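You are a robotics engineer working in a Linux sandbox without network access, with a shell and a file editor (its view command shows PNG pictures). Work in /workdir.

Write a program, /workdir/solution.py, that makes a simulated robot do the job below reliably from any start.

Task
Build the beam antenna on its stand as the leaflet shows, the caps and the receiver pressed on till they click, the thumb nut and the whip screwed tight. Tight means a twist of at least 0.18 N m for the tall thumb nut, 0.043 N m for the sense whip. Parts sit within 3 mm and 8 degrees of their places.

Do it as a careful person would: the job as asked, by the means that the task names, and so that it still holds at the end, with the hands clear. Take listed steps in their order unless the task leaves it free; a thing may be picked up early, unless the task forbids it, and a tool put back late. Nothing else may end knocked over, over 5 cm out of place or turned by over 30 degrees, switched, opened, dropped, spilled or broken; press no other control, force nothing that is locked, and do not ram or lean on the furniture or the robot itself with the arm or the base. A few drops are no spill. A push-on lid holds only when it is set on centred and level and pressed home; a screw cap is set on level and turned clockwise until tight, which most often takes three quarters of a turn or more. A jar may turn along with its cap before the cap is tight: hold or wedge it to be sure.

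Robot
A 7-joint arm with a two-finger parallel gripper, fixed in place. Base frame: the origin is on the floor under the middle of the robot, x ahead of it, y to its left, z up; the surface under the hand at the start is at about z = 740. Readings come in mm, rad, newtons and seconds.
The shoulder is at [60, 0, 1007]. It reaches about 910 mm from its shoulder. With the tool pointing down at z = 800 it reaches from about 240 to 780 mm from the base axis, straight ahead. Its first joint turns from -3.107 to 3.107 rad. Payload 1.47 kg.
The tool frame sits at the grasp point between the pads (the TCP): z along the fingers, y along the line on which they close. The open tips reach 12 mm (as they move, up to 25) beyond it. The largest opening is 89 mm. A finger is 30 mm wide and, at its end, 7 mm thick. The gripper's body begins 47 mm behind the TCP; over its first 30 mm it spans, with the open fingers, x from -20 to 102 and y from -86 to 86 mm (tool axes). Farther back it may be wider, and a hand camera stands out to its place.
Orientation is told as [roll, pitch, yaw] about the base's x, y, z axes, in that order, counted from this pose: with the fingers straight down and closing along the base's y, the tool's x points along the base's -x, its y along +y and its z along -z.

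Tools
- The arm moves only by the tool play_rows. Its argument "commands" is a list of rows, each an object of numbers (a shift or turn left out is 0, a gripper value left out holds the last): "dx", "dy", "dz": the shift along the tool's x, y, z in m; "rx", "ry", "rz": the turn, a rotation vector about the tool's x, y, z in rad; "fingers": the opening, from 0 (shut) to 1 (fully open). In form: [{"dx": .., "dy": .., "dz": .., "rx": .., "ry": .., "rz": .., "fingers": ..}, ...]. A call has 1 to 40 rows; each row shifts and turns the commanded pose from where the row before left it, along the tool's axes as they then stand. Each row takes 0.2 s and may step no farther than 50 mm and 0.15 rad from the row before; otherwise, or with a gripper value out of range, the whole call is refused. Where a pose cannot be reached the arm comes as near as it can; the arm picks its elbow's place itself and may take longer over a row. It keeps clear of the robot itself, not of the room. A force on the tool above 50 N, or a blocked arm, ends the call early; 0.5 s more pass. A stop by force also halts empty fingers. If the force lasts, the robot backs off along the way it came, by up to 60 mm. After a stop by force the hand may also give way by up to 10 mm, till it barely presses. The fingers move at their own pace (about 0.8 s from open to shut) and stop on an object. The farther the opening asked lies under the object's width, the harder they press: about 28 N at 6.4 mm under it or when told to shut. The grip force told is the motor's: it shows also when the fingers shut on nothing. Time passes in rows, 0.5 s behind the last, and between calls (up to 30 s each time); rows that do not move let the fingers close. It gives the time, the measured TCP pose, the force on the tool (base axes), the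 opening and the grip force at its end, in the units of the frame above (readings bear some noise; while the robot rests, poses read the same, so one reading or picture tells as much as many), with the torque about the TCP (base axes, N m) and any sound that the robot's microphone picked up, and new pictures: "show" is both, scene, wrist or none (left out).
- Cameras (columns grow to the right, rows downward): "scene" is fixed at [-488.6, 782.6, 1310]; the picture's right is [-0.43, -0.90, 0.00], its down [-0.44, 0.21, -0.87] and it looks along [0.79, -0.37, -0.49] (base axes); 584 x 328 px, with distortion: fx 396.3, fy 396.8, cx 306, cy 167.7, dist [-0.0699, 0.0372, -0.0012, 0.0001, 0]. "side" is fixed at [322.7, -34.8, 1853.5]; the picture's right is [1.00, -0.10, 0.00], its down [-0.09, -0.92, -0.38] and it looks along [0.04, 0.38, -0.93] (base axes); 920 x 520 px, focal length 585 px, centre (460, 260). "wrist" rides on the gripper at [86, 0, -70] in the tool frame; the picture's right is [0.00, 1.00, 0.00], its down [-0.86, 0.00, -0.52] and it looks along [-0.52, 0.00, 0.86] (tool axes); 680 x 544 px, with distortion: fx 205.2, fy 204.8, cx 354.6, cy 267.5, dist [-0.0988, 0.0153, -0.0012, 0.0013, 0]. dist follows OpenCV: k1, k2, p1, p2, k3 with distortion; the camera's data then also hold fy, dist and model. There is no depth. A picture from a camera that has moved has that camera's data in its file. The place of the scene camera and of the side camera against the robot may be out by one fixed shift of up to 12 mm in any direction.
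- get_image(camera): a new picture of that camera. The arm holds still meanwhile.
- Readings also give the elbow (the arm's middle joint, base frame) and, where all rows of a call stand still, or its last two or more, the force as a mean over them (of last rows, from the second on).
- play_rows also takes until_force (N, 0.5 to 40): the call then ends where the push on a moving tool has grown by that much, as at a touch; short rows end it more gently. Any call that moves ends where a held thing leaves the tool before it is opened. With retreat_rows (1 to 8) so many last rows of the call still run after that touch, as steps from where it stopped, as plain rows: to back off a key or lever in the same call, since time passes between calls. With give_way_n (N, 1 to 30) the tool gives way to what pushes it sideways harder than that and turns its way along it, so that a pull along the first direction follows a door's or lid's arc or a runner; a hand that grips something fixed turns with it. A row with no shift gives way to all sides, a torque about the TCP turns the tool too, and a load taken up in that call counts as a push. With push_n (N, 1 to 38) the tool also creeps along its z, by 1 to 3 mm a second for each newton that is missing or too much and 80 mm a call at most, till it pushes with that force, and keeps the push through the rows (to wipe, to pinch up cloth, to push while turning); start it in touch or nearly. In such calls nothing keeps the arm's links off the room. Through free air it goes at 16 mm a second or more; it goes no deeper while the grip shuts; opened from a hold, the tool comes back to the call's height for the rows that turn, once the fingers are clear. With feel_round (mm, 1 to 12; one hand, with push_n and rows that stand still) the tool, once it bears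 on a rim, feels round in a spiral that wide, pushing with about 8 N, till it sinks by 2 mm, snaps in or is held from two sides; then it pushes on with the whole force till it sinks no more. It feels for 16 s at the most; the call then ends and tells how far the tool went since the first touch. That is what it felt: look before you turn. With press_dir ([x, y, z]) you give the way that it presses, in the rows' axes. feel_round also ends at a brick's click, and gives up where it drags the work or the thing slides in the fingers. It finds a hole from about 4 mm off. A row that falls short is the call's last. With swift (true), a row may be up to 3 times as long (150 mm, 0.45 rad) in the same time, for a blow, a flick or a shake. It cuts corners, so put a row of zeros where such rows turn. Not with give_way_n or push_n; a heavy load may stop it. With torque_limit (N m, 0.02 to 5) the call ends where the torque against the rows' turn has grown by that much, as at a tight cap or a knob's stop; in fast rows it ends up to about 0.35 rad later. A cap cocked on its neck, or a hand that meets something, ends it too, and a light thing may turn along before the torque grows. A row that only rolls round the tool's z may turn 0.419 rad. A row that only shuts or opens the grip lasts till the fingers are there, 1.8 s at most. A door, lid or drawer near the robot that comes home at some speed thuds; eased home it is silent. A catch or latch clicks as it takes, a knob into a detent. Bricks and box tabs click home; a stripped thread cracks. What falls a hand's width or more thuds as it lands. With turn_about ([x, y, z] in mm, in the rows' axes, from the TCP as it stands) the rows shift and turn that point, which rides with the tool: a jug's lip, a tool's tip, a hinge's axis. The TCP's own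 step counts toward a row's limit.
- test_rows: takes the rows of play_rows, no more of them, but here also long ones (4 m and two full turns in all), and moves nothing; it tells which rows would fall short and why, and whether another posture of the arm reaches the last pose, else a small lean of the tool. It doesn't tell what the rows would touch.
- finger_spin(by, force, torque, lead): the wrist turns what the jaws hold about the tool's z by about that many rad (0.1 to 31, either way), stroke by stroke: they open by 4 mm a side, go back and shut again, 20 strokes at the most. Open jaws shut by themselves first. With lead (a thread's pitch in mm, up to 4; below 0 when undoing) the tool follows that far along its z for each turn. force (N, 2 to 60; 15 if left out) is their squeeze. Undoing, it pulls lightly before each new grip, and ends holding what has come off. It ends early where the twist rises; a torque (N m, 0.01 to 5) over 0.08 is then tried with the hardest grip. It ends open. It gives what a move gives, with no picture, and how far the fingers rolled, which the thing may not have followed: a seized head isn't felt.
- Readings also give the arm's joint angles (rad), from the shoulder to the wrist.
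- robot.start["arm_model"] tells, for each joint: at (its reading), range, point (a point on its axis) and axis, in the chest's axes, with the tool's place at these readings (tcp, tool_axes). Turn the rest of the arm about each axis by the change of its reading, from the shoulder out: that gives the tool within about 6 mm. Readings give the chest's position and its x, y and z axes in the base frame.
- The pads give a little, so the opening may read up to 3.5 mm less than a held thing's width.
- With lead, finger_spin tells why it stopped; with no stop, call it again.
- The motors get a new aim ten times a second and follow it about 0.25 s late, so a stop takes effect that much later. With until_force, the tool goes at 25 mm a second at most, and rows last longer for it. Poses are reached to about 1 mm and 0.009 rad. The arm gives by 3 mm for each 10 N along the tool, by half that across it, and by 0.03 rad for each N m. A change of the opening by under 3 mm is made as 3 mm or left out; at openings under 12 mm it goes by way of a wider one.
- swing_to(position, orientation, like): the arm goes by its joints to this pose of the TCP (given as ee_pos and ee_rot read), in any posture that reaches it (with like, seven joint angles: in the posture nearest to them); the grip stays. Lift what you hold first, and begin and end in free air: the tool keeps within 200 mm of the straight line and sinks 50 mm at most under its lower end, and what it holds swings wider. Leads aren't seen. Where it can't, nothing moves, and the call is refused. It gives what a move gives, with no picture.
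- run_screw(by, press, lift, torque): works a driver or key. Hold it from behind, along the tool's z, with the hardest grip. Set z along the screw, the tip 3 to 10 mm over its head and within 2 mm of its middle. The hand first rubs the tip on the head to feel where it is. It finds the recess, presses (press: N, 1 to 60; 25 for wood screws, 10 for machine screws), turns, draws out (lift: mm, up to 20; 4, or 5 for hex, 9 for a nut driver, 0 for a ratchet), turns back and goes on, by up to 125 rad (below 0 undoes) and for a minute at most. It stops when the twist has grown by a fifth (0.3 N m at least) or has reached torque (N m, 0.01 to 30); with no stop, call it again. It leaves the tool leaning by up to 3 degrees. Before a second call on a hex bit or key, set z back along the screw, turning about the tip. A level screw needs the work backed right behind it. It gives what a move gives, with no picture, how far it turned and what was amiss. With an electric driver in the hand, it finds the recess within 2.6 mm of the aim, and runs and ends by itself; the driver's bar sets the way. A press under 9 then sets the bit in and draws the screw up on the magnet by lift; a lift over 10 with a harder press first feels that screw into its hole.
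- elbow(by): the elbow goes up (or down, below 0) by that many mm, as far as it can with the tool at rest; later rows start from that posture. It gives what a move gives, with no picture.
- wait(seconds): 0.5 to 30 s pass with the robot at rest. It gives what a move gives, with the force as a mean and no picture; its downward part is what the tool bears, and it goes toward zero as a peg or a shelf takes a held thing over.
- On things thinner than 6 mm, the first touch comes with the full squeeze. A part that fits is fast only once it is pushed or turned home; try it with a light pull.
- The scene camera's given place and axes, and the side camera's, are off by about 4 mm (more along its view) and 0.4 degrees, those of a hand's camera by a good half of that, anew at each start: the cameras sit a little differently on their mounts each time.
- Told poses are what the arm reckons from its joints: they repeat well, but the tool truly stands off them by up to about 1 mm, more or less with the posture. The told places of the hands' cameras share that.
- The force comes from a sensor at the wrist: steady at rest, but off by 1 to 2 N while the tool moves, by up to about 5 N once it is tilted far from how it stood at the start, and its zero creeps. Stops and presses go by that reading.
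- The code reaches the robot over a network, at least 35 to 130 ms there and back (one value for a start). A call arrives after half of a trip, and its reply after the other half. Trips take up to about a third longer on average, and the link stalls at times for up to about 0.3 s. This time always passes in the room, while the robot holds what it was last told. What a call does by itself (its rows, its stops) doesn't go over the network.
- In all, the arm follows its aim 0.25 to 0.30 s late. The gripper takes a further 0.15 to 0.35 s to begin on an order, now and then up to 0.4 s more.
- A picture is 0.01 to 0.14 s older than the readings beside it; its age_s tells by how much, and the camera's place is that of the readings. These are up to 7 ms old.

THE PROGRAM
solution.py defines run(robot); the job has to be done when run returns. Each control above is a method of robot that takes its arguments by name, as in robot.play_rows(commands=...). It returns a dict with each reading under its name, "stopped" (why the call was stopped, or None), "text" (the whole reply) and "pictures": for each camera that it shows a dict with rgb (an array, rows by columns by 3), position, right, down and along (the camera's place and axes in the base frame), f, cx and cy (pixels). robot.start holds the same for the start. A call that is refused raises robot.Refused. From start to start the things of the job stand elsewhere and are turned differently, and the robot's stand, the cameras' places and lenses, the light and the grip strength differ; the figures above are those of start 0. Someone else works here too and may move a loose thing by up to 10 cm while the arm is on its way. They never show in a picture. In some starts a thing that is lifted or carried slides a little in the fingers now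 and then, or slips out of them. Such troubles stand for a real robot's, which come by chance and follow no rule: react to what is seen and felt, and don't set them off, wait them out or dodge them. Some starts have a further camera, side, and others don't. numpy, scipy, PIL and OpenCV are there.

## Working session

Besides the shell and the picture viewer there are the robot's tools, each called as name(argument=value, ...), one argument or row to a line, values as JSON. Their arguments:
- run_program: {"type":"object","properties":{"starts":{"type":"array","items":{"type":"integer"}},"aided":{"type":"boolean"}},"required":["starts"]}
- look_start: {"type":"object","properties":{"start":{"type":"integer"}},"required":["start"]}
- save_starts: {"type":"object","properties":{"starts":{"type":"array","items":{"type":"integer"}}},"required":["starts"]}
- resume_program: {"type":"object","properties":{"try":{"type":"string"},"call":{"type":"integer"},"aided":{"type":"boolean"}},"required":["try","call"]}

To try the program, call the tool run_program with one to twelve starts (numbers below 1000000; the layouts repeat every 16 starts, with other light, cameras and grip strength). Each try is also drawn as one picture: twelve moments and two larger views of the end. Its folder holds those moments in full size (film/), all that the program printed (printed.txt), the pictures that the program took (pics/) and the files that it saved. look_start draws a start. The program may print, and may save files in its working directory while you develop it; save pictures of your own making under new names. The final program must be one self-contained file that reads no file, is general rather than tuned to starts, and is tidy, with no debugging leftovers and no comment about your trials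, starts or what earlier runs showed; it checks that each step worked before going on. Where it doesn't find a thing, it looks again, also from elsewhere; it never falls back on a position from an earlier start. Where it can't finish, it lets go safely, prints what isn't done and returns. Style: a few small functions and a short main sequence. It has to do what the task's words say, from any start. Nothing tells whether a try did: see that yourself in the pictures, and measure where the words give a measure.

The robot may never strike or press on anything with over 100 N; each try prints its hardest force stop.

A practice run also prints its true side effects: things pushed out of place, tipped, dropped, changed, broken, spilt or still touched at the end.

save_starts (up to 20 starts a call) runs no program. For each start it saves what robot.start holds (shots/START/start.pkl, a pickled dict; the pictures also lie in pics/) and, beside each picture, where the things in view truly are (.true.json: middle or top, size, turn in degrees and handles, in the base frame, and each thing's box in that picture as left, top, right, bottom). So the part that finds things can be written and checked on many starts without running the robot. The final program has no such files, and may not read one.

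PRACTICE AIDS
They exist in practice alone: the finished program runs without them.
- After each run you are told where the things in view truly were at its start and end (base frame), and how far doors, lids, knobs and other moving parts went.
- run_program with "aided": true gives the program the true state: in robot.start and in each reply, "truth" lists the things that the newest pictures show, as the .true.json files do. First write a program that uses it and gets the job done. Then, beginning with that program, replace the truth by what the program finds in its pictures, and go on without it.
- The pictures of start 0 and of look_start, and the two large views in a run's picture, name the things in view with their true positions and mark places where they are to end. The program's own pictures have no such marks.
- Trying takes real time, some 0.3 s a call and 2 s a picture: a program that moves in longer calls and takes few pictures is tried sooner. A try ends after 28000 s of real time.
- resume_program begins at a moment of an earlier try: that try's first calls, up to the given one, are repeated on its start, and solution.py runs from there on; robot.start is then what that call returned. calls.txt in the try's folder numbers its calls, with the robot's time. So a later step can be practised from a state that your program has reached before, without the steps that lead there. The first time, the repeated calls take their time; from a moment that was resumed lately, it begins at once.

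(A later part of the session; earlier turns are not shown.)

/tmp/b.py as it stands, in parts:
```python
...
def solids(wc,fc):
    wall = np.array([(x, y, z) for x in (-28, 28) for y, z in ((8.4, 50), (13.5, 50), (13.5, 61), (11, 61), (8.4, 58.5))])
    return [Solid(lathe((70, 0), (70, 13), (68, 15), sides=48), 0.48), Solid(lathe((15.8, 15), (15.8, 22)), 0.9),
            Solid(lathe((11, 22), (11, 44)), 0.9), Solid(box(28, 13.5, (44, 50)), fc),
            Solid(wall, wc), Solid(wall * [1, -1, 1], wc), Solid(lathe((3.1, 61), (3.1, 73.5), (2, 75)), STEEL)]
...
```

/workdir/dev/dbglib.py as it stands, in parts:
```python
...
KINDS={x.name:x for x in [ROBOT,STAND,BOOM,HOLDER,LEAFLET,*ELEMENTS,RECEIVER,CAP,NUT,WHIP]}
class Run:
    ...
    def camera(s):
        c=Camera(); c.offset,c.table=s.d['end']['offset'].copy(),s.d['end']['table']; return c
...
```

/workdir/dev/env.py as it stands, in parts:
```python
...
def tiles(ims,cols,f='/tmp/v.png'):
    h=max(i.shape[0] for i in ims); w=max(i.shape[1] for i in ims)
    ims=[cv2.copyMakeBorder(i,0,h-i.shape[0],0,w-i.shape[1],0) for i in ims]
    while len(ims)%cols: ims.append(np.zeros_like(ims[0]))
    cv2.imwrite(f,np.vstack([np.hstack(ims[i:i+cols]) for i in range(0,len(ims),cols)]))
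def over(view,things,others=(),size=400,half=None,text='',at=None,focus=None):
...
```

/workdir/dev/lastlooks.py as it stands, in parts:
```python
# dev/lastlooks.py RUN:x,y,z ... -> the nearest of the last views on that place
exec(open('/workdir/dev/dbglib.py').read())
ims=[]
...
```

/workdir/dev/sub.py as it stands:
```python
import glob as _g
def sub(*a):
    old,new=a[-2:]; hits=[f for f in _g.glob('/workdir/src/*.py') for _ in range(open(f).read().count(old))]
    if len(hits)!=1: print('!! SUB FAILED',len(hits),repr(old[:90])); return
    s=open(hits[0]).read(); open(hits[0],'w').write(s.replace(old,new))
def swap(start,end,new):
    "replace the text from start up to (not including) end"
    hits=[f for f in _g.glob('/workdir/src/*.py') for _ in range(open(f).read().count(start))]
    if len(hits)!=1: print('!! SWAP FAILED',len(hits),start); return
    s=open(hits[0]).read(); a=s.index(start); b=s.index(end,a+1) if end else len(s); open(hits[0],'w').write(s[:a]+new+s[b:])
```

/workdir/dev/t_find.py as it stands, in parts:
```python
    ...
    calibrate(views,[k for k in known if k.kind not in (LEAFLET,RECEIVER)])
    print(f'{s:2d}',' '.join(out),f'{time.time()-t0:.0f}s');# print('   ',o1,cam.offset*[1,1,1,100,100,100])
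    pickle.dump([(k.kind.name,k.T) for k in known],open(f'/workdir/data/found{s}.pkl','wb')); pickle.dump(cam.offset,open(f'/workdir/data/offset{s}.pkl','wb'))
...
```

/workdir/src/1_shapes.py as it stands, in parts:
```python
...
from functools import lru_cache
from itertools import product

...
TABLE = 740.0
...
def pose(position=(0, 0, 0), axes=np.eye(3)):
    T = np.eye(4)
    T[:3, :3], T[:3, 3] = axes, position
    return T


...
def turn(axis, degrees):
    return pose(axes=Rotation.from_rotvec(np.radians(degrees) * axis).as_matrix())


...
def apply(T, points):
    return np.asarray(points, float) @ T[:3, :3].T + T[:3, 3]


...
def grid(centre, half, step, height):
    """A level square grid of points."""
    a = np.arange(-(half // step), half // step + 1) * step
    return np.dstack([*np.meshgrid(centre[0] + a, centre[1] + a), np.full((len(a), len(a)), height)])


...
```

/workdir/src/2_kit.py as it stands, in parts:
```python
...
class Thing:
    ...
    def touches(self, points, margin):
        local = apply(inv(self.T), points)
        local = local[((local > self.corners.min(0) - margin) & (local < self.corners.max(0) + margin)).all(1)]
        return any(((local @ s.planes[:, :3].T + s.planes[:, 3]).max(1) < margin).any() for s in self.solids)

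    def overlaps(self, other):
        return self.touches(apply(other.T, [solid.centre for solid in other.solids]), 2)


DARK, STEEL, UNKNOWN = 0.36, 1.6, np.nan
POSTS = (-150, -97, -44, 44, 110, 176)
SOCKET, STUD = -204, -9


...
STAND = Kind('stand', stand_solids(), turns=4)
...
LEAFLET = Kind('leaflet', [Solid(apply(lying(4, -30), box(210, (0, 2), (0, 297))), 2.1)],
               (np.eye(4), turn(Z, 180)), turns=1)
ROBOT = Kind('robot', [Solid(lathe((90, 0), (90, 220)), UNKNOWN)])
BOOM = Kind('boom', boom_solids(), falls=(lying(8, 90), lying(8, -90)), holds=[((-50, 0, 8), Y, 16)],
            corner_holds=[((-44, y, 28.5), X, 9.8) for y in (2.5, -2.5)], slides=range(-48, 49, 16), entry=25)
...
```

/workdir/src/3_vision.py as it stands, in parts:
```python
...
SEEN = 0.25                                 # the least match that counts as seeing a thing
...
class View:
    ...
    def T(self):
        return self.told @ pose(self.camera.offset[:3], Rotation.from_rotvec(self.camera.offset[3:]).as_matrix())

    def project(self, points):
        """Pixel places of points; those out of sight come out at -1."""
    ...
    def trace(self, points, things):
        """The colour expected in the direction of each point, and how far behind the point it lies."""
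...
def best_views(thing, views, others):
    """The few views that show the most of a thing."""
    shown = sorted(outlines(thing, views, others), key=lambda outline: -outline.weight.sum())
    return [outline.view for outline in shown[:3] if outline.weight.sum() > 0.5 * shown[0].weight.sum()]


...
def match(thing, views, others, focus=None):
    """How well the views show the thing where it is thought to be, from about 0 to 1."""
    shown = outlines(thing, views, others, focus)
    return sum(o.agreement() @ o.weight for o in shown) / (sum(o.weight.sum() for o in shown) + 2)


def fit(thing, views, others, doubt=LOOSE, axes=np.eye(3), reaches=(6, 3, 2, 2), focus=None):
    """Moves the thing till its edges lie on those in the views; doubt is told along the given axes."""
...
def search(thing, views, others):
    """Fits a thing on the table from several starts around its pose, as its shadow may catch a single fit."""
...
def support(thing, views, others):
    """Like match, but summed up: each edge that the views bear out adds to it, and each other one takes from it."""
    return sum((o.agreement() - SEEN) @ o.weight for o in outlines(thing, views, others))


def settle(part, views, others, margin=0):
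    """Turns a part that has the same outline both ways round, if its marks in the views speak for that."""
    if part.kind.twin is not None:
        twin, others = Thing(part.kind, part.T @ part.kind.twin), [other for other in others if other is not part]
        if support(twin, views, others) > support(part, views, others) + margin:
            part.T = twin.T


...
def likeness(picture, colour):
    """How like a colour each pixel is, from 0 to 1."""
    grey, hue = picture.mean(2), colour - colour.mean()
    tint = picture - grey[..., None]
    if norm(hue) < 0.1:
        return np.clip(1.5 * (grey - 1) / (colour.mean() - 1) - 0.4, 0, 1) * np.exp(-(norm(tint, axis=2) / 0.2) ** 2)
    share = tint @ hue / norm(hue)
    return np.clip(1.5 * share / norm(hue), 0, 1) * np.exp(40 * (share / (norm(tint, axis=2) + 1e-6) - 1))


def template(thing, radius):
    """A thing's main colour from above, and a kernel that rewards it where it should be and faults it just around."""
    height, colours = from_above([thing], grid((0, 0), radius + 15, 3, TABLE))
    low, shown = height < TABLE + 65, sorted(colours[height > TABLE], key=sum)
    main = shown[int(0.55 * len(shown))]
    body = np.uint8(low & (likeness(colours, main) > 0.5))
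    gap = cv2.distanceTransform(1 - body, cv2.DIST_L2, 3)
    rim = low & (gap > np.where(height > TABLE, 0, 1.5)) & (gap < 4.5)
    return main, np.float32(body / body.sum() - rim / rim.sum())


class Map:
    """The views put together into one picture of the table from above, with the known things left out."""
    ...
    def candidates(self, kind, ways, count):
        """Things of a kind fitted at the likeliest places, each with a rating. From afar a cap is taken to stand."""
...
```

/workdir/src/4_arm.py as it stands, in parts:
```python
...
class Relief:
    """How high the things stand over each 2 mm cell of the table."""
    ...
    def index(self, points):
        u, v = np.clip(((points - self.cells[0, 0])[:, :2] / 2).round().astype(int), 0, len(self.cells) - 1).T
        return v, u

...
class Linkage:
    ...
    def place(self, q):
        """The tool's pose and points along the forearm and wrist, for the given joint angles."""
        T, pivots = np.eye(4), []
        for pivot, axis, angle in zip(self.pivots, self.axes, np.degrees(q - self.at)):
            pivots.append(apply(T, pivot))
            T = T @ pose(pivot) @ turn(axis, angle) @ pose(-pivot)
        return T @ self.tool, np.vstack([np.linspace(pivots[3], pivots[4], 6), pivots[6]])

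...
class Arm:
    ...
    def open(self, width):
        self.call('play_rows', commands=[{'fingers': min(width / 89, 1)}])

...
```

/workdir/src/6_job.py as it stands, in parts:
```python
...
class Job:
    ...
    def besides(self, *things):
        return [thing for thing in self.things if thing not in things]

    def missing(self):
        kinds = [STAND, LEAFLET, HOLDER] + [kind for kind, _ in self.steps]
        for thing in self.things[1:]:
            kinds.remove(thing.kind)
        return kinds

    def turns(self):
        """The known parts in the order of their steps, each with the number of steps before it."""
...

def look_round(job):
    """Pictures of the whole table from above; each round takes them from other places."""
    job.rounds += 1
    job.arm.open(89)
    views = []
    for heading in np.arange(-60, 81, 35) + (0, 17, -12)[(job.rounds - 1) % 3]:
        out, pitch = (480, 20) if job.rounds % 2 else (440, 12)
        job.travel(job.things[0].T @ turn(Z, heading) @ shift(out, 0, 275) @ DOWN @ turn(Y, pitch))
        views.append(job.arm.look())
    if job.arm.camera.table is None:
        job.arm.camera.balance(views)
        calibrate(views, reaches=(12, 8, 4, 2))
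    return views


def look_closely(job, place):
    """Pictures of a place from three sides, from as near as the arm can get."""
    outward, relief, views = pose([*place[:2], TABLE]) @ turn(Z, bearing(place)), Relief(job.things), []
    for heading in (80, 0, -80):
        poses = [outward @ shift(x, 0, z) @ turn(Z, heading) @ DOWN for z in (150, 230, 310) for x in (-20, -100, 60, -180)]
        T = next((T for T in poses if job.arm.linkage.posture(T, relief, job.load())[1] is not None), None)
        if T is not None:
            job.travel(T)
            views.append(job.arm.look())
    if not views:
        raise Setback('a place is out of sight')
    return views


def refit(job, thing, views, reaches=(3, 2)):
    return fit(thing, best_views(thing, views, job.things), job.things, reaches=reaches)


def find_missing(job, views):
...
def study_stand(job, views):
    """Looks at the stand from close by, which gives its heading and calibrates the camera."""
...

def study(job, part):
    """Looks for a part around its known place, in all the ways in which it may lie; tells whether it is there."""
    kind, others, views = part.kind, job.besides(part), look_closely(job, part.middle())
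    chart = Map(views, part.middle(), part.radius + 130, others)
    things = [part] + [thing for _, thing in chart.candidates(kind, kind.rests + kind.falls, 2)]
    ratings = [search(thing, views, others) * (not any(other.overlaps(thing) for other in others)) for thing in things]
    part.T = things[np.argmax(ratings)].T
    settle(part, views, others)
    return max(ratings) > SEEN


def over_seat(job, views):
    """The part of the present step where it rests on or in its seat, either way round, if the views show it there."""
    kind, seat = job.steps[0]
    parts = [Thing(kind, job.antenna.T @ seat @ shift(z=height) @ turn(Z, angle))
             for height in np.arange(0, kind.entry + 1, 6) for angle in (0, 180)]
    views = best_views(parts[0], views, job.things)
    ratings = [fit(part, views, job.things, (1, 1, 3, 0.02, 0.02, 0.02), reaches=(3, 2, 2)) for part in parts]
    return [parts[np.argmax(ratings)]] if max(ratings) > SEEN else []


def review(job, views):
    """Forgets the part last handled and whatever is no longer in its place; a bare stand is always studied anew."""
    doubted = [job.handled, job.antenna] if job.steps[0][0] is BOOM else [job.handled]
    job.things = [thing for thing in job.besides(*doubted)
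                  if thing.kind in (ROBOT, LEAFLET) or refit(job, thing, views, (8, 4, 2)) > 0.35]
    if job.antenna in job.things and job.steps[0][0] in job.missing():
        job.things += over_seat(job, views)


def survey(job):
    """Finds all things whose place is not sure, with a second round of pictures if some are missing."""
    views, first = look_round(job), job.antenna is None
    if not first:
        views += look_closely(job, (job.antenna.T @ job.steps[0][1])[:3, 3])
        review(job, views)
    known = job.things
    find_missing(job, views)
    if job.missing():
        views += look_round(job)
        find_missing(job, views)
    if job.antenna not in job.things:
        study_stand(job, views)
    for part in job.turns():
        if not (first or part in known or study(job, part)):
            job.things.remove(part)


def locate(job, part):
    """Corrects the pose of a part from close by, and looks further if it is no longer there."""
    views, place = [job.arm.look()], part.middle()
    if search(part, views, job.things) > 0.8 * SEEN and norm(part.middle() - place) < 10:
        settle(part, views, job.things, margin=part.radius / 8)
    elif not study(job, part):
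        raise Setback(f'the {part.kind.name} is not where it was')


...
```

View /tmp/v.png

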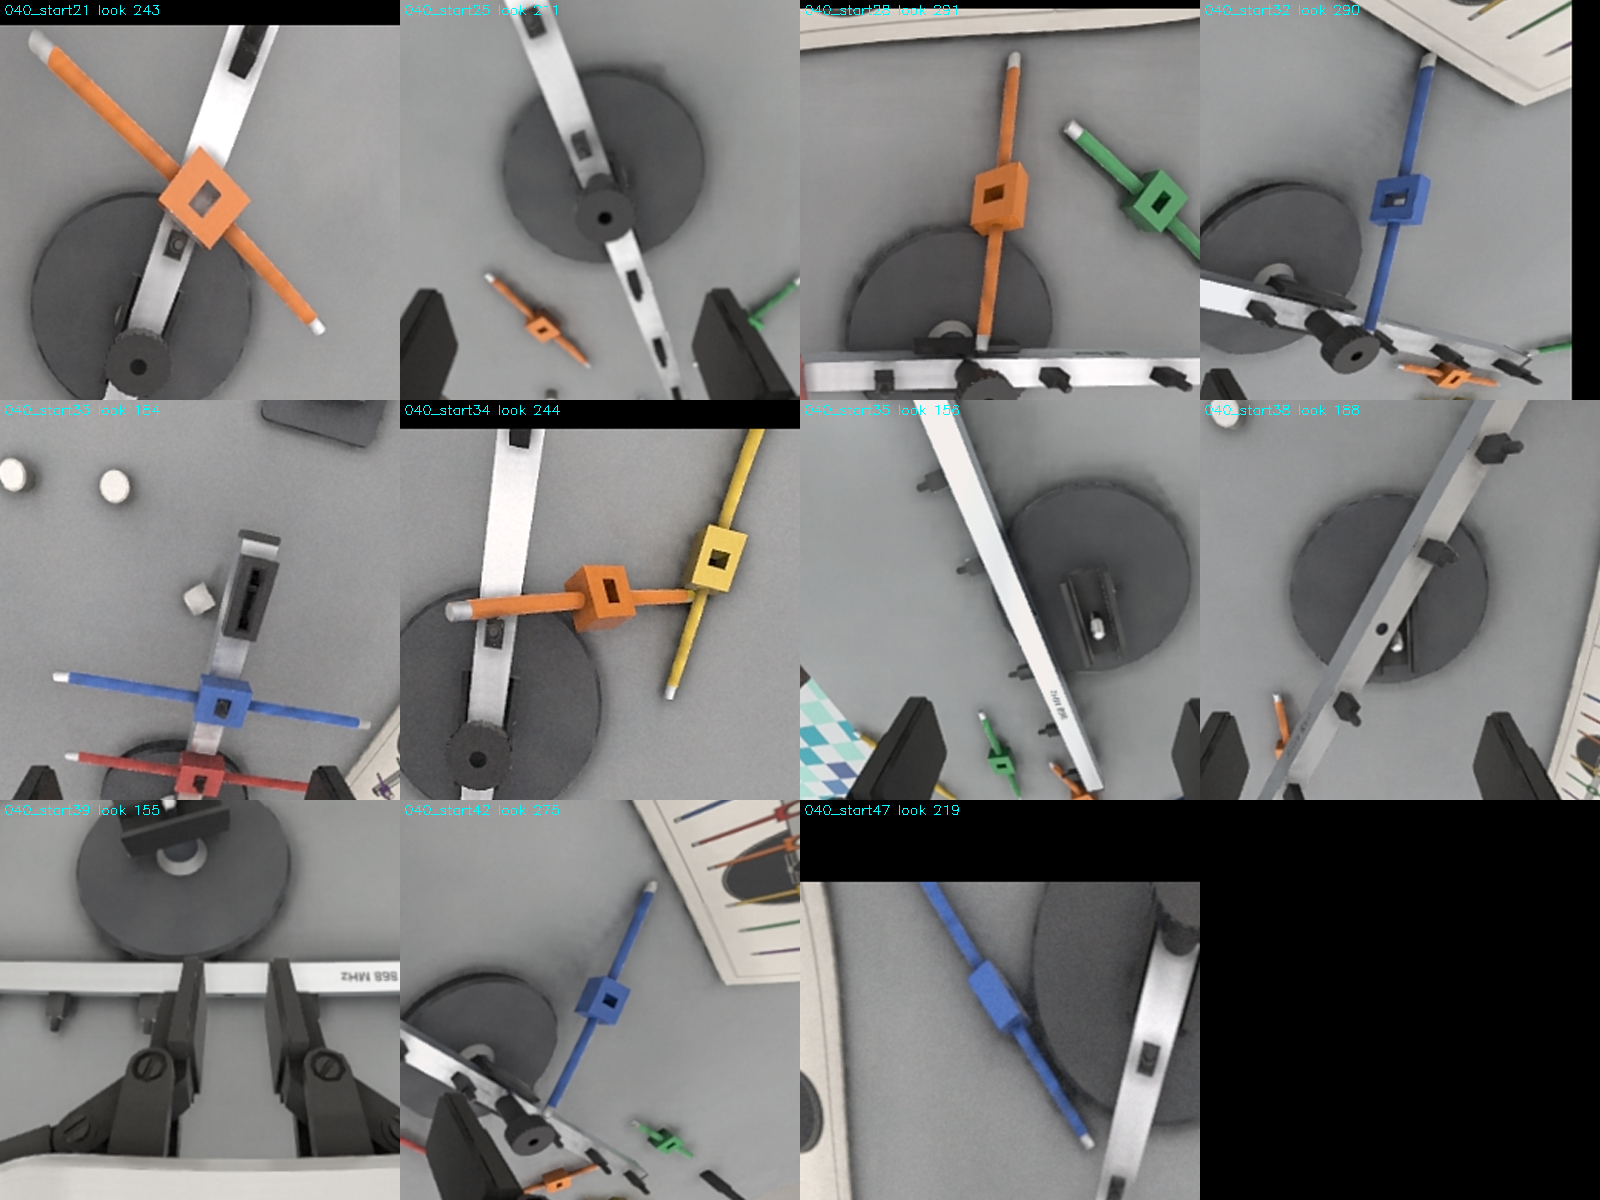

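```bash
cd /workdir; cat dev/lg.sh; grep -n "GRASP boom" runs/040_start39/log.txt | head -3; dev/lg.sh 040_start39 346 362 190; echo ----; dev/lg.sh 040_start20 315 326 190; echo ---; dev/lg.sh 040_start25 36 46 190
```

```text
#!/bin/bash
# dev/lg.sh RUN FROM TO : log lines of these calls, without the survey's detail
awk -v a=$2 -v b=$3 '$1>=a && $1<=b' /workdir/runs/$1*/log.txt | grep -v " cands \(stand\|leaf\|hold\|boom\|.* element\)\|fit study_stand\|fit over_seat\| look [0-9]*$\|MAKE_READY" | grep -v "^ *[0-9]* *[0-9.]*    [a-z][a-z ]* \[" | sed 's/^ *\([0-9]*\) *[0-9.]* */\1 /' | cut -c1-${4:-190}
885: 303  709.9    GRASP boom[348.0 215.8 740.4] y-46.6 t1.6
1033: 349  815.7        GRASP boom[342.7 374.7 748.8] y116.5 t88.9
1174: 392  937.8        GRASP boom[342.5 375.6 749.7] y116.6 t90.7
346 . swing [331.9 336.7 890.2] y45.5 t0.2 F [ 0.1 -1.4 -0.3] o 88.4 0.0 [ 0.7  -0.02  0.19  2.3   0.    0.86  0.1 ]
347 . play_ n1 look [331.9 336.6 890.2] y45.6 t0.2 F [ 0.1 -1.1 -0.5] o 88.4 0.0
348 . swing [332.0 336.6 890.3] y-34.7 t0.2 F [ 0.1 -1.2 -0.5] o 88.4 0.1 [ 0.67 -0.02  0.22  2.3   0.    0.86  1.5 ]
349 . play_ n1 look [332.0 336.5 890.3] y-34.6 t0.2 F [-0.1 -1.3 -0.6] o 88.4 0.1
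349 search boom 0.48 [353.4 334.7 740.7] y-63.5 t1.3 moved [ 0.45 -1.87  0.59] TRUTH err [ 9.69  4.17 11.76] yaw -63.0
349 search boom 0.49 [353.4 334.7 740.7] y-63.5 t1.6 moved [-0.26 -0.02  0.16] TRUTH err [ 9.72  4.14 11.78] yaw -63.0
349 search boom 0.49 [353.4 334.7 740.7] y-63.5 t1.6 moved [-0.4   0.27  0.16] TRUTH err [ 9.71  4.16 11.78] yaw -63.0
349 search boom 0.62 [332.2 359.5 749.2] y116.6 t92.0 moved [-0.69  1.04  0.49]
349 search boom 0.62 [332.2 359.5 749.2] y116.6 t92.0 moved [-0.46  0.58  0.47]
349 search boom 0.62 [342.7 374.7 748.8] y116.5 t88.9 moved [-3.27  6.47  0.18] TRUTH err [-4.17  6.89  1.12] yaw -63.0
349 search boom 0.62 [342.6 374.7 748.8] y116.5 t88.6 moved [-2.76  5.43  0.14] TRUTH err [-4.21  6.91  1.18] yaw -63.0
349 LAY_OUT
349 RESTAGE boom[342.7 374.7 748.8] y116.5 t88.9
349 GRASP boom[342.7 374.7 748.8] y116.5 t88.9
350 . play_ n1 o24 [331.9 336.5 890.3] y-34.6 t0.2 F [ 0.3 -1.2 -0.3] o 23.5 0.0
351 . play_ n1 [331.5 336.3 900.0] y-34.6 t0.2 F [ 0.1 -1.1 -0.6] o 23.5 0.1
352 . swing [389.7 301.9 918.8] y-14.3 t38.0 F [ 0.3 -1.   0.4] o 23.5 0.0 [ 0.72 -0.18  0.18  2.52 -0.97  0.63  1.88]
353 . swing [327.2 317.7 902.5] y26.3 t52.5 F [-0.4 -0.8  1.8] o 23.5 0.0 [ 0.91 -0.31  0.01  2.75 -1.96  0.39  2.29]
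354 . play_ n3 [327.0 317.9 814.8] y26.2 t52.6 F [-0.1 -0.6  2.2] o 23.5 0.1
354 LOCATE boom[342.7 374.7 748.8] y116.5 t88.9
355 . play_ n1 look [327.2 317.3 815.2] y26.2 t52.5 F [-0.6 -0.9  2.1] o 23.5 0.1
355 search boom 0.61 [341.3 378.0 748.4] y116.3 t89.2 moved [-1.42  3.27 -0.38] TRUTH err [-5.67 10.21  1.01] yaw -63.0
356 . play_ n1 [325.1 321.4 815.1] y28.1 t52.5 F [-0.2 -0.7  2. ] o 23.5 0.0
357 . play_ n9 F4 [325.3 321.4 770.6] y28.1 t52.5 F [-0.6 -0.7  1.9] o 23.5 0.2
358 . play_ n1 o0 [325.1 321.0 770.5] y28.1 t52.4 F [-0.3 -0.8  2. ] o 0.0 23.6
359 . play_ n1 o24 [325.1 321.1 770.5] y28.1 t52.4 F [-0.5 -0.9  1.9] o 24.0 0.1
359 SETBACK the fingers missed the boom
359 LET_GO
360 . play_ n5 [324.7 321.1 903.0] y28.0 t52.3 F [-0.1 -0.7  1.9] o 24.0 0.1
360 SURVEY
360 LOOK_ROUND
361 . play_ n1 o89 [324.5 321.4 903.1] y28.0 t52.5 F [-0.4 -0.5  1.8] o 88.4 0.1
362 . swing [516.0 -80.9 968.3] y-18.8 t40.2 F [ 0.2 -1.1 -1.2] o 88.4 0.1 [-0.08 -0.27  0.04  2.51 -0.95  0.58  1.11]
----
315 . play_ n2 [522.3 91.1 861.1] y90.4 t0.9 F [-0.3 -0.2  0.1] o 24.5 0.0
315 INSPECT boom[522.7 39.7 790.2] y-89.6 t0.2
316 . play_ n1 look [522.3 90.7 861.4] y90.4 t0.7 F [-0.2 -0.2  0.1] o 24.5 0.0
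316 fit inspect stand 0.67 [522.8 39.8 740.2] y-89.9 t0.1 moved [-0.09 -0.01  0.02] turned 0.3 
316 fit inspect boom 0.60 [523.2 39.8 790.2] y-89.9 t0.2 moved [0.47 0.11 0.04] turned 0.3 TRUTH err [ 0.12 -0.09  0.15] yaw -90.0 tilt 0
316 MOUNT_NEXT thumb nut
316 GRASP thumb nut[368.4 345.7 739.8] y-47.5 t0.1
317 . play_ n2 [521.7 90.4 899.3] y90.4 t0.7 F [-0.3  0.2 -0.1] o 24.5 0.0
318 . play_ n1 o39 [521.7 90.4 899.4] y90.4 t0.7 F [-0.2  0.2 -0.1] o 39.2 0.1
319 . swing [369.4 345.1 899.5] y87.4 t0.1 F [-0.5  0.4  0. ] o 39.2 0.0 [ 0.77  0.06  0.07  2.17 -0.01  0.91 -0.68]
320 . play_ n3 [368.4 345.8 831.9] y87.4 t0.1 F [-0.4  0.   0.1] o 39.2 0.1
320 LOCATE thumb nut[368.4 345.7 739.8] y-47.5 t0.1
321 . play_ n1 look [368.5 345.7 831.8] y87.4 t0.1 F [-0.4  0.   0.1] o 39.2 0.1
321 search thumb nut 0.78 [368.7 344.9 739.8] y-43.9 t0.1 moved [ 0.35 -0.78  0.  ] TRUTH err [-0.28 -0.06  0.29] yaw 3.0
322 . play_ n1 [368.8 345.0 831.7] y91.0 t0.2 F [-0.5  0.   0.1] o 39.2 0.0
323 . play_ n9 F4 [368.5 345.3 787.2] y91.0 t0.2 F [-0.5  0.2  0. ] o 39.2 0.1
324 . play_ n1 o0 [368.5 345.2 787.2] y91.0 t0.2 F [-0.5  0.2  0. ] o 0.0 19.8
325 . play_ n1 o39 [368.5 345.2 787.1] y91.0 t0.2 F [-0.5  0.1  0. ] o 38.8 0.0
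325 SETBACK the fingers missed the thumb nut
325 LET_GO
326 . play_ n4 [368.5 345.0 899.1] y91.0 t0.2 F [-0.6  0.2  0.1] o 38.8 0.1
326 SURVEY
326 LOOK_ROUND
---
36 . play_ n3 [128.4 484.0 903.2] y29.9 t40.3 F [ 0.3  0.  -0.3] o 39.2 0.0
37 . play_ n1 o40 [128.2 484.4 903.1] y29.9 t40.3 F [ 0.  -0.3 -0.2] o 39.2 0.0
38 . swing [482.8 479.1 906.9] y16.3 t26.6 F [-0.2  0.1  0.2] o 39.2 0.0 [ 0.8   0.41  0.13  1.8  -0.59  0.64  1.06]
39 . swing [815.9 169.2 903.3] y6.2 t29.8 F [ 0.1  0.2 -0.4] o 39.2 0.1 [ 0.23  0.81  0.    1.25 -0.1   0.57  0.19]
40 . play_ n3 [815.3 169.3 818.2] y6.3 t30.1 F [-0.2 -0.1 -0.3] o 39.2 0.1
40 LOCATE orange element[830.9 171.1 739.9] y6.3 t0.1
41 . play_ n1 look [815.9 169.5 817.4] y6.3 t30.1 F [-0.1 -0.2 -0.3] o 39.2 0.0
41 search orange element 0.68 [831.0 170.6 739.9] y6.2 t0.0 moved [ 0.11 -0.48 -0.02] TRUTH err [ 0.03 -0.41 -0.12] yaw -174.0
42 . play_ n1 [815.9 169.5 817.3] y6.3 t30.1 F [ 0.  -0.3  0.2] o 39.2 0.0
43 . play_ n9 F4 [815.9 169.2 772.8] y6.3 t30.1 F [ 0.1 -0.1  0. ] o 39.2 0.0
44 . play_ n1 o0 [815.8 169.2 772.7] y6.3 t30.1 F [-0.2 -0.3 -0.1] o 0.0 21.9
45 . play_ n1 o40 [815.8 169.2 772.7] y6.3 t30.1 F [-0.1  0.2  0. ] o 40.0 0.1
45 SETBACK the fingers missed the orange element
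45 LET_GO
46 . play_ n5 [815.6 168.9 902.9] y6.3 t30.0 F [ 0.1  0.  -0.5] o 40.0 0.0
46 SURVEY
46 LOOK_ROUND
```

```bash
cd /workdir; cat dev/env.py; cat > /tmp/prop.py <<'P'
def tinted(views, colour, place):
    """The points in the space around a place that show a colour in most of the views that take them in."""
    points = np.vstack([grid(place, 330, 3, TABLE + z).reshape(-1, 3) for z in range(3, 130, 3)])
    votes = np.zeros((len(points), 2))
    for view in views:
        u, v = view.project(points).round().astype(int).T
        like = likeness(view.image, colour)[v, u] > 0.3
        votes += np.c_[like, ~like] * (u > 0)[:, None]
        keep = votes[:, 1] <= len(views) / 3
        points, votes = points[keep], votes[keep]
    return points[votes[:, 0] > 2 * votes[:, 1] + 2]


def propped(kind, views, others, place):
    """A long part fitted to the views in space, however it lies on or leans against other things."""
    part = Thing(kind, np.eye(4))
    points = tinted(views, kind.solids[0].colour, place)
    points = points[Relief([other for other in others if other.kind is LEAFLET]).over(points, 10) > 0]
    if len(points) < 20:
        return []
    line, along = cv2.fitLine(np.float32(points), cv2.DIST_WELSCH, 8, 0, 0).reshape(2, 3), np.eye(3)[np.ptp(part.corners, axis=0).argmax()]
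    places = (points - line[1])[norm(np.cross(points - line[1], line[0]), axis=1) < 10] @ line[0]
    middle = line[1] + line[0] * np.percentile(places, (1, 99)).mean()
    print('   blob', len(points), len(places), middle, line[0], np.ptp(places))
    things = [Thing(kind, pose(middle, Rotation.align_vectors([sign * line[0]], [along])[0].as_matrix()) @ turn(along, roll) @ pose(-kind.solids[0].centre))
              for sign in (1, -1)[:kind.turns] for roll in range(0, 180 * kind.turns, 30)]
    views = best_views(things[0], views, others)
    ratings = [fit(thing, views, others, (10, 10, 10, 0.3, 0.3, 0.3), reaches=(10, 6, 3, 2)) for thing in things]
    print('   ', np.round(ratings, 2))
    return max(ratings), things[np.argmax(ratings)], views
P
cat > dev/t_prop.py <<'P'
exec(open('/workdir/dev/dbglib.py').read()); exec(open('/tmp/prop.py').read())
Relief.over=lambda s,p,m: p[:,2]-cv2.dilate(s.heights[0],np.ones((m+1,m+1),np.uint8))[s.index(p)]
cases=dict([(21,('orange',519,-23,813)),(28,('orange',604,-76,774)),(32,('blue',525,465,779)),(34,('orange',478,-127,784)),(42,('blue',661,165,776)),(47,('blue',606,-82,751)),(35,('boom',394,331,764)),(38,('boom',361,454,816)),(39,('boom',337,345,748))])
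ims=[]
for s in map(int,sys.argv[1:]):
    w,*c=cases[s]; r=Run(f'040_start{s}'); kind=next(k for n,k in KINDS.items() if w in n)
    by=[l['by'] for l in r.looks]; e=max(i for i in range(len(by)-1) if by[i]=='look_closely' and by[i-1]=='look_round' and by[i-6]!='look_round' and i+3<=len(by)); idx=list(range(e-5,e+3))
    cam=r.camera(); views=[r.view(i,cam) for i in idx]; oth=[t for t in r.things(e+2) if t.kind is not kind]; st=[t for t in oth if t.kind is STAND]
    t0=time.time(); out=propped(kind,views,oth,st[0].T[:3,3] if st else np.array(c))
    if not out: print(s,'none'); continue
    rt,th,vs=out; print(s,w,f'{rt:.2f} err',th.middle()-c,'z axis',th.T[:3,2],f'{time.time()-t0:.0f}s')
    ims.append(over(vs[0],[th],oth,380,130,f'{s} {rt:.2f}',th.middle()))
tiles(ims,5)
P
python3 dev/t_prop.py 21 28 32 34 42 47 35 38 39 2>&1 | tail -40
```

```text
import sys,glob,time,pickle,json,os
os.environ['OMP_NUM_THREADS']='1'; os.environ['OPENBLAS_NUM_THREADS']='1'
for f in sorted(glob.glob('/workdir/src/*.py')): exec(compile(open(f).read(),f,'exec'))
np.set_printoptions(precision=2,suppress=True,linewidth=170); cv2.setNumThreads(1)
if 'tool_pose' not in globals():
    def tool_pose(reply): return pose(reply['ee_pos'],Rotation.from_euler('xyz',reply['ee_rot']).as_matrix()@np.diag([-1.,1,-1]))
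def truths(s):
    out={}
    for f in glob.glob(f'/workdir/shots/{s}/pics/*.true.json'):
        for t in json.load(open(f))['things']: out[t['name'],tuple(t['centre'])]=t
    return list(out.values())
def middle(th): return apply(th.T,(th.corners.min(0)+th.corners.max(0))/2)
def tiles(ims,cols,f='/tmp/v.png'):
    h=max(i.shape[0] for i in ims); w=max(i.shape[1] for i in ims)
    ims=[cv2.copyMakeBorder(i,0,h-i.shape[0],0,w-i.shape[1],0) for i in ims]
    while len(ims)%cols: ims.append(np.zeros_like(ims[0]))
    cv2.imwrite(f,np.vstack([np.hstack(ims[i:i+cols]) for i in range(0,len(ims),cols)]))
def over(view,things,others=(),size=400,half=None,text='',at=None,focus=None):
    os_=[o for t in things for o in outlines(t,[view],[*things,*others],focus)]
    uv=np.vstack([o.uv for o in os_]) if os_ else np.array([[340.,260]])
    c=(uv.min(0)+uv.max(0))/2 if at is None else view.project(np.array([at]))[0]
    half=half or max(np.ptp(uv,axis=0).max()/2+8,20); k=size/2/half
    M=np.array([[k,0,size/2-c[0]*k],[0,k,size/2-c[1]*k]])
    im=cv2.warpAffine((np.clip(view.image[:,:,::-1]*0.55,0,1)**0.8*255).astype(np.uint8),M,(size,size),flags=cv2.INTER_CUBIC)
    for o in os_:
        for u,a in zip(o.uv,o.agreement()): cv2.circle(im,tuple((M@np.r_[u,1]).round().astype(int)),1,(0,255,255) if a>0.4 else (0,0,255),-1)
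    cv2.putText(im,text,(4,14),0,0.45,(255,255,0),1)
    return im
   blob 652 250 [479.49 141.53 795.92] [-0.24  0.96 -0.12] 373.08244085311895
    [0.01 0.01 0.01 0.   0.01 0.01]
21 orange 0.01 err [-36.42 165.81  -8.69] z axis [0.43 0.28 0.86] 4s
   blob 563 480 [609.24 -76.53 773.51] [ 0.9  -0.14 -0.41] 123.05235068500042
    [0.66 0.51 0.49 0.45 0.54 0.65]
28 orange 0.66 err [-0.22  0.55  0.63] z axis [0.39 0.66 0.64] 3s
   blob 934 620 [526.97 467.39 777.02] [ 0.61  0.67 -0.42] 139.50795927643776
    [0.53 0.46 0.53 0.64 0.64 0.52]
32 blue 0.64 err [-1.37 -0.52 -0.1 ] z axis [ 0.64 -0.73 -0.23] 4s
   blob 678 558 [ 478.24 -127.87  785.06] [0.79 0.25 0.56] 133.9212191104889
    [0.55 0.43 0.36 0.4  0.43 0.55]
34 orange 0.55 err [ 0.44 -0.19  1.56] z axis [ 0.41  0.43 -0.8 ] 3s
   blob 927 653 [665.28 164.06 774.61] [ 0.92  0.08 -0.39] 154.8662795126438
    [0.69 0.69 0.56 0.48 0.52 0.62]
42 blue 0.69 err [-0.7   0.1   1.22] z axis [0.35 0.27 0.9 ] 3s
   blob 827 664 [611.82 -88.24 753.27] [-0.7   0.71  0.04] 144.14144217967987
    [0.36 0.36 0.44 0.55 0.5  0.34]
47 blue 0.55 err [-0.44  0.39  1.36] z axis [0.71 0.71 0.  ] 3s
   blob 40879 1047 [602.7  557.11 799.9 ] [ 0.56  0.8  -0.22] 291.4092588722705
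    [ 0.    0.01 -0.   -0.01 -0.    0.01 -0.01  0.01  0.   -0.    0.01 -0.    0.01  0.01  0.01  0.01  0.    0.   -0.    0.01  0.    0.    0.    0.  ]
35 boom 0.01 err [203.39 225.27  29.41] z axis [-0.79  0.48 -0.38] 6s
   blob 20673 1491 [531.56 510.91 822.53] [ 0.78 -0.63 -0.01] 344.26994951069355
    [ 0.01  0.    0.01  0.01 -0.    0.01 -0.    0.02 -0.01 -0.   -0.01 -0.01  0.    0.    0.   -0.01 -0.    0.01 -0.    0.01  0.02 -0.    0.   -0.  ]
38 boom 0.02 err [164.25  49.51   0.14] z axis [-0.57 -0.68 -0.45] 6s
   blob 19587 1969 [511.92 495.97 827.89] [ 0.79 -0.62  0.  ] 305.4737944530789
    [ 0.    0.01  0.01  0.01  0.02  0.02  0.    0.01  0.02 -0.    0.01  0.02 -0.    0.    0.01  0.01  0.01  0.01  0.01  0.01  0.03  0.01  0.01  0.01]
39 boom 0.03 err [167.87 143.36  75.46] z axis [-0.56 -0.72 -0.4 ] 5s
```

```bash
cd /workdir; cat > /tmp/prop.py <<'P'
def tinted(views, colour, place, known):
    """The points in the space around a place that show a colour in most views, and that no known thing accounts for."""
    points = np.vstack([grid(place, 330, 3, TABLE + z).reshape(-1, 3) for z in range(3, 130, 3)])
    hits, misses = np.zeros((2, len(points)), int)
    for view in views:
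        u, v = view.project(points).round().astype(int).T
        like = (likeness(view.image, colour)[v, u] > 0.3) & (u > 0)
        misses += ~like & (u > 0)
        behind = view.trace(points[like], known)[0]
        hits[like] += (behind == 1).all(1) | (likeness(behind, colour) < 0.02) & (behind.min(1) < 1.2)
        keep = misses <= len(views) / 3
        points, hits, misses = points[keep], hits[keep], misses[keep]
    return points[hits > 2 * misses + 2]


def longest_line(points, length):
    """The middle and direction of the stretch of a given length along which most of the points lie."""
    few, best = points[::len(points) // 30 + 1], points[:2]
    for a, b in combinations(few, 2):
        along = (b - a) / norm(b - a)
        near = points[(norm(np.cross(points - a, along), axis=1) < 10) & (norm(points - (a + b) / 2, axis=1) < 0.8 * length)]
        best = max(best, near, key=len)
    along, middle = cv2.fitLine(np.float32(best), cv2.DIST_L2, 0, 0, 0).reshape(2, 3)
    print('   blob', len(points), len(best), np.ptp((best - middle) @ along))
    return middle + along * np.percentile((best - middle) @ along, (1, 99)).mean(), along


def propped(kind, views, known, place):
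    """A long part fitted to the views in space, however it lies on or leans against other things."""
    points, size = tinted(views, kind.solids[0].colour, place, known), np.ptp(Thing(kind, None).corners, axis=0)
    if len(points) < 20:
        return []
    (middle, line), axis = longest_line(points, size.max()), np.eye(3)[size.argmax()]
    things = [Thing(kind, pose(middle, Rotation.align_vectors([sign * line], [axis])[0].as_matrix()) @ turn(axis, roll) @ pose(-kind.solids[0].centre))
              for sign in (1, -1)[:kind.turns] for roll in range(0, 180 * kind.turns, 30)]
    views = best_views(things[0], views, known)
    ratings = [fit(thing, views, known, (10, 10, 10, 0.3, 0.3, 0.3), reaches=(10, 6, 3, 2)) for thing in things]
    print('   ', np.round(ratings, 2))
    return max(ratings), things[np.argmax(ratings)], views
from itertools import combinations
P
sed -i 's/    grey, hue = picture.mean(2), colour - colour.mean()/    grey, hue = picture.mean(-1), colour - colour.mean()/; s/np.exp(-(norm(tint, axis=2) \/ 0.2)/np.exp(-(norm(tint, axis=-1) \/ 0.2)/; s/share \/ (norm(tint, axis=2) + 1e-6)/share \/ (norm(tint, axis=-1) + 1e-6)/' src/3_vision.py; grep -n "axis=-1\|mean(-1)" src/3_vision.py
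python3 dev/t_prop.py 21 28 32 34 42 47 35 38 39 2>&1 | tail -40
```

```text
252:    grey, hue = picture.mean(-1), colour - colour.mean()
255:        return np.clip(1.5 * (grey - 1) / (colour.mean() - 1) - 0.4, 0, 1) * np.exp(-(norm(tint, axis=-1) / 0.2) ** 2)
257:    return np.clip(1.5 * share / norm(hue), 0, 1) * np.exp(40 * (share / (norm(tint, axis=-1) + 1e-6) - 1))
   blob 396 321 109.23259478062391
    [0.4  0.34 0.39 0.35 0.37 0.4 ]
21 orange 0.40 err [14.76 -5.07  1.05] z axis [-0. -0.  1.] 4s
   blob 563 486 123.04948309063911
    [0.67 0.5  0.51 0.45 0.56 0.65]
28 orange 0.67 err [-0.14  0.53  0.62] z axis [0.39 0.65 0.65] 4s
   blob 940 624 144.61699283123016
    [0.51 0.43 0.51 0.58 0.65 0.5 ]
32 blue 0.65 err [-1.38 -0.42 -0.02] z axis [ 0.64 -0.73 -0.23] 4s
   blob 423 412 120.25589516758919
    [0.55 0.27 0.31 0.3  0.37 0.55]
34 orange 0.55 err [ 0.24 -0.31  1.36] z axis [ 0.42  0.42 -0.8 ] 4s
   blob 926 660 154.8677830696106
    [0.69 0.69 0.56 0.48 0.52 0.64]
42 blue 0.69 err [-0.7   0.1   1.22] z axis [0.35 0.27 0.9 ] 4s
   blob 827 687 144.21205008029938
    [0.37 0.38 0.47 0.55 0.5  0.34]
47 blue 0.55 err [-0.39  0.33  1.33] z axis [0.71 0.71 0.  ] 4s
   blob 4104 2378 390.62310217800405
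    [0.29 0.02 0.57 0.48 0.42 0.68 0.57 0.5  0.51 0.47 0.2  0.36 0.32 0.4  0.16 0.42 0.51 0.48 0.56 0.69 0.39 0.41 0.52 0.06]
35 boom 0.69 err [10.9  -0.44 -9.58] z axis [-0.15 -0.15 -0.98] 13s
38 none
   blob 1392 1171 297.89532045833766
    [0.44 0.4  0.13 0.36 0.41 0.77 0.51 0.52 0.35 0.39 0.44 0.07 0.42 0.08 0.41 0.42 0.42 0.51 0.52 0.78 0.44 0.38 0.13 0.33]
39 boom 0.78 err [16.1  -7.04 -9.03] z axis [ 0.01  0.   -1.  ] 10s
```

```bash
cd /workdir; cat > /tmp/e.py <<'P'
exec(open('/workdir/dev/sub.py').read())
sub("from itertools import product","from itertools import combinations, product")
swap("def template(thing, radius):","    \"\"\"A thing's main colour",'''def tinted(views, colour, place, known):
    """The points in the space around a place that show a colour in most views, where no known thing accounts for it."""
    points = np.vstack([grid(place, 330, 3, TABLE + z).reshape(-1, 3) for z in range(3, 130, 3)])
    hits, misses = np.zeros((2, len(points)), int)
    for view in views:
        u, v = view.project(points).round().astype(int).T
        like = (likeness(view.image, colour)[v, u] > 0.3) & (u > 0)
        expected = view.trace(points[like], known)[0]
        hits[like] += (likeness(expected, colour) < 0.02) & (expected.min(1) < 1.2)
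        misses += ~like & (u > 0)
        keep = misses <= len(views) / 3
        points, hits, misses = points[keep], hits[keep], misses[keep]
    return points[hits > 2 * misses + 2]


def fullest_line(points, length):
    """The middle and direction of the straight stretch of about a given length that holds the most of the points."""
    lines = [(norm(np.cross(points - a, b - a), axis=1) < 10 * norm(b - a)) & (norm(points - (a + b) / 2, axis=1) < 0.8 * length)
             for a, b in combinations(points[::len(points) // 30 + 1], 2)]
    points = points[max(lines, key=np.sum)]
    along, middle = cv2.fitLine(np.float32(points), cv2.DIST_L2, 0, 0, 0).reshape(2, 3)
    return middle + along * np.percentile((points - middle) @ along, (1, 99)).mean(), along


def propped(kind, views, place, known):
    """A long part fitted in space around a place, however it lies on or leans against other things."""
    size, centre = np.ptp(Thing(kind, None).corners, axis=0), kind.solids[0].centre
    points = tinted(views, kind.solids[0].colour, place, known) if size.max() > 100 else []
    if len(points) < 50:
        return []
    (middle, line), axis = fullest_line(points, size.max()), np.eye(3)[size.argmax()]
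    frames = [Rotation.align_vectors([way, Z], [axis, Z], [1e3, 1])[0].as_matrix() for way in (line, -line)[:kind.turns]]
    parts = [Thing(kind, pose(middle + slide * line, axes) @ turn(axis, roll) @ pose(-centre)) for axes in frames
             for roll in range(-30, 180 * kind.turns - 30, 30) for slide in np.linspace(-1, 1, 7) * size.max() / 8]
    parts = [part for part in parts if apply(part.T, part.corners)[:, 2].min() > TABLE - 12]
    views = best_views(Thing(kind, pose(middle, frames[0])), views, known)
    for part in parts:
        fit(part, views, known, (10, 10, 10, 0.3, 0.3, 0.3), reaches=(10, 6, 3, 2))
    return sorted(parts, key=lambda part: -support(part, views, known))[:1]


def template(thing, radius):
''')
P
python3 /tmp/e.py; python3 - <<'P'
s=open('/workdir/dev/t_prop.py').read()
s=s.replace("; exec(open('/tmp/prop.py').read())","").replace("propped(kind,views,oth,st[0].T[:3,3] if st else np.array(c))","propped(kind,views,st[0].T[:3,3] if st else np.array(c),oth)").replace("rt,th,vs=out;","th=out[0]; vs=best_views(th,views,oth); rt=match(th,vs,oth); pickle.dump(th.T,open(f'/tmp/T{s}.pkl','wb'));")
open('/workdir/dev/t_prop.py','w').write(s)
P
python3 dev/t_prop.py 21 28 32 34 42 47 35 39 2>&1 | tail -40
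```

```text
21 orange 0.79 err [-0.47  0.48  0.88] z axis [0.   0.02 1.  ] 10s
28 orange 0.67 err [-0.13  0.54  0.6 ] z axis [0.39 0.66 0.64] 9s
32 blue 0.65 err [-1.41 -0.56 -0.06] z axis [ 0.64 -0.73 -0.23] 7s
34 orange 0.56 err [ 0.36 -0.23  1.51] z axis [-0.41 -0.44  0.8 ] 8s
42 blue 0.69 err [-0.7   0.1   1.23] z axis [0.35 0.27 0.9 ] 9s
47 blue 0.56 err [-0.74  0.78  1.59] z axis [0.7  0.71 0.05] 9s
35 boom 0.61 err [-1.08 -0.77  3.16] z axis [-0.67 -0.71  0.21] 51s
39 boom 0.81 err [-0.28 -0.01  0.69] z axis [-0.89 -0.45  0.01] 46s
```

View /tmp/v.png

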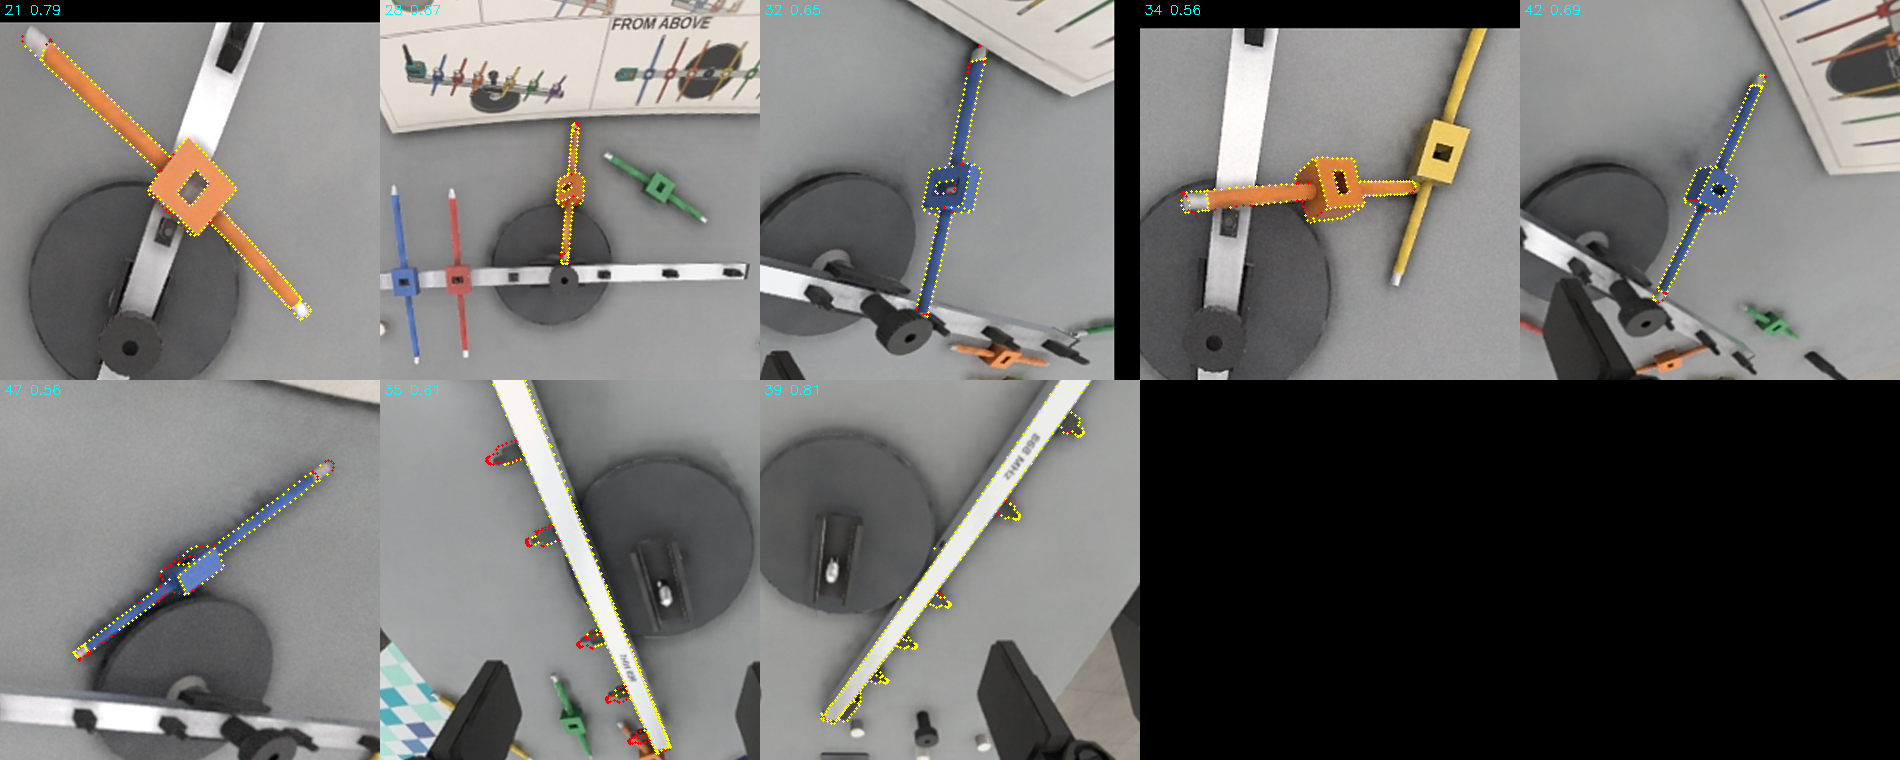

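```bash
cd /workdir; cat > /tmp/e.py <<'P'
exec(open('/workdir/dev/sub.py').read())
swap("def study(job, part):","def over_seat",'''def study(job, part, far_views=()):
    """Looks for a part around its known place, in all the ways in which it may lie; tells whether it is there."""
    kind, others, views = part.kind, job.besides(part), look_closely(job, part.middle())
    chart = Map(views, part.middle(), part.radius + 130, others)
    things = [part, *[thing for _, thing in chart.candidates(kind, kind.rests + kind.falls, 2)],
              *propped(kind, [*views, *far_views], part.middle(), others)]
    ratings = [search(thing, views, others) * thing.likelihood(others) for thing in things]
    part.T = things[np.argmax(ratings)].T
    settle(part, views, others)
    return max(ratings) > SEEN


''')
swap("def review(job, views):","def locate(job",'''def review(job, views):
    """Forgets the part last handled and whatever is no longer in its place."""
    job.things = [thing for thing in job.besides(job.handled)
                  if thing.kind in (ROBOT, LEAFLET) or refit(job, thing, views, (8, 4, 2)) > 0.35]
    if job.antenna in job.things and job.steps[0][0] in job.missing():
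        job.things += over_seat(job, views)


def survey(job):
    """Finds all things whose place is not sure, with a second round of pictures if some are missing."""
    views, first = look_round(job), job.antenna is None
    if not first:
        views += look_closely(job, (job.antenna.T @ job.steps[0][1])[:3, 3])
        review(job, views)
    known = job.things
    find_missing(job, views)
    if job.missing():
        views += look_round(job)
        find_missing(job, views)
    if job.antenna not in job.things or job.steps[0][0] is BOOM:
        study_stand(job, views)
    for kind in dict.fromkeys(job.missing()) if not first else ():
        job.things = job.things + propped(kind, views, job.antenna.T[:3, 3], job.things)
    for part in job.turns():
        if not (first or part in known or study(job, part, views)):
            job.things.remove(part)


''')
sub('''    def overlaps(self, other):
        return self.touches(apply(other.T, [solid.centre for solid in other.solids]), 2)
''','''    def overlaps(self, other):
        return self.touches(apply(other.T, [solid.centre for solid in other.solids]), 2)

    def likelihood(self, others):
        """Nothing lies inside another thing, and few things lie other than flat."""
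        flat = any(norm(self.T[2] - rest[2] - (0, 0, 0, TABLE) ) < 0.1 for rest in self.kind.rests + self.kind.falls)
        return 0 if any(other.overlaps(self) for other in others) else 1 if flat else 0.85
''')
P
grep -n "STAND, LEAFLET, HOLDER" src/*.py; sed -n 1,12p /dev/null
```

```text
src/6_job.py:21:        kinds = [STAND, LEAFLET, HOLDER] + [kind for kind, _ in self.steps]
src/6_job.py:89:        kinds = [kind for kind in job.missing() if (kind in (STAND, LEAFLET, HOLDER, BOOM)) == large]
```

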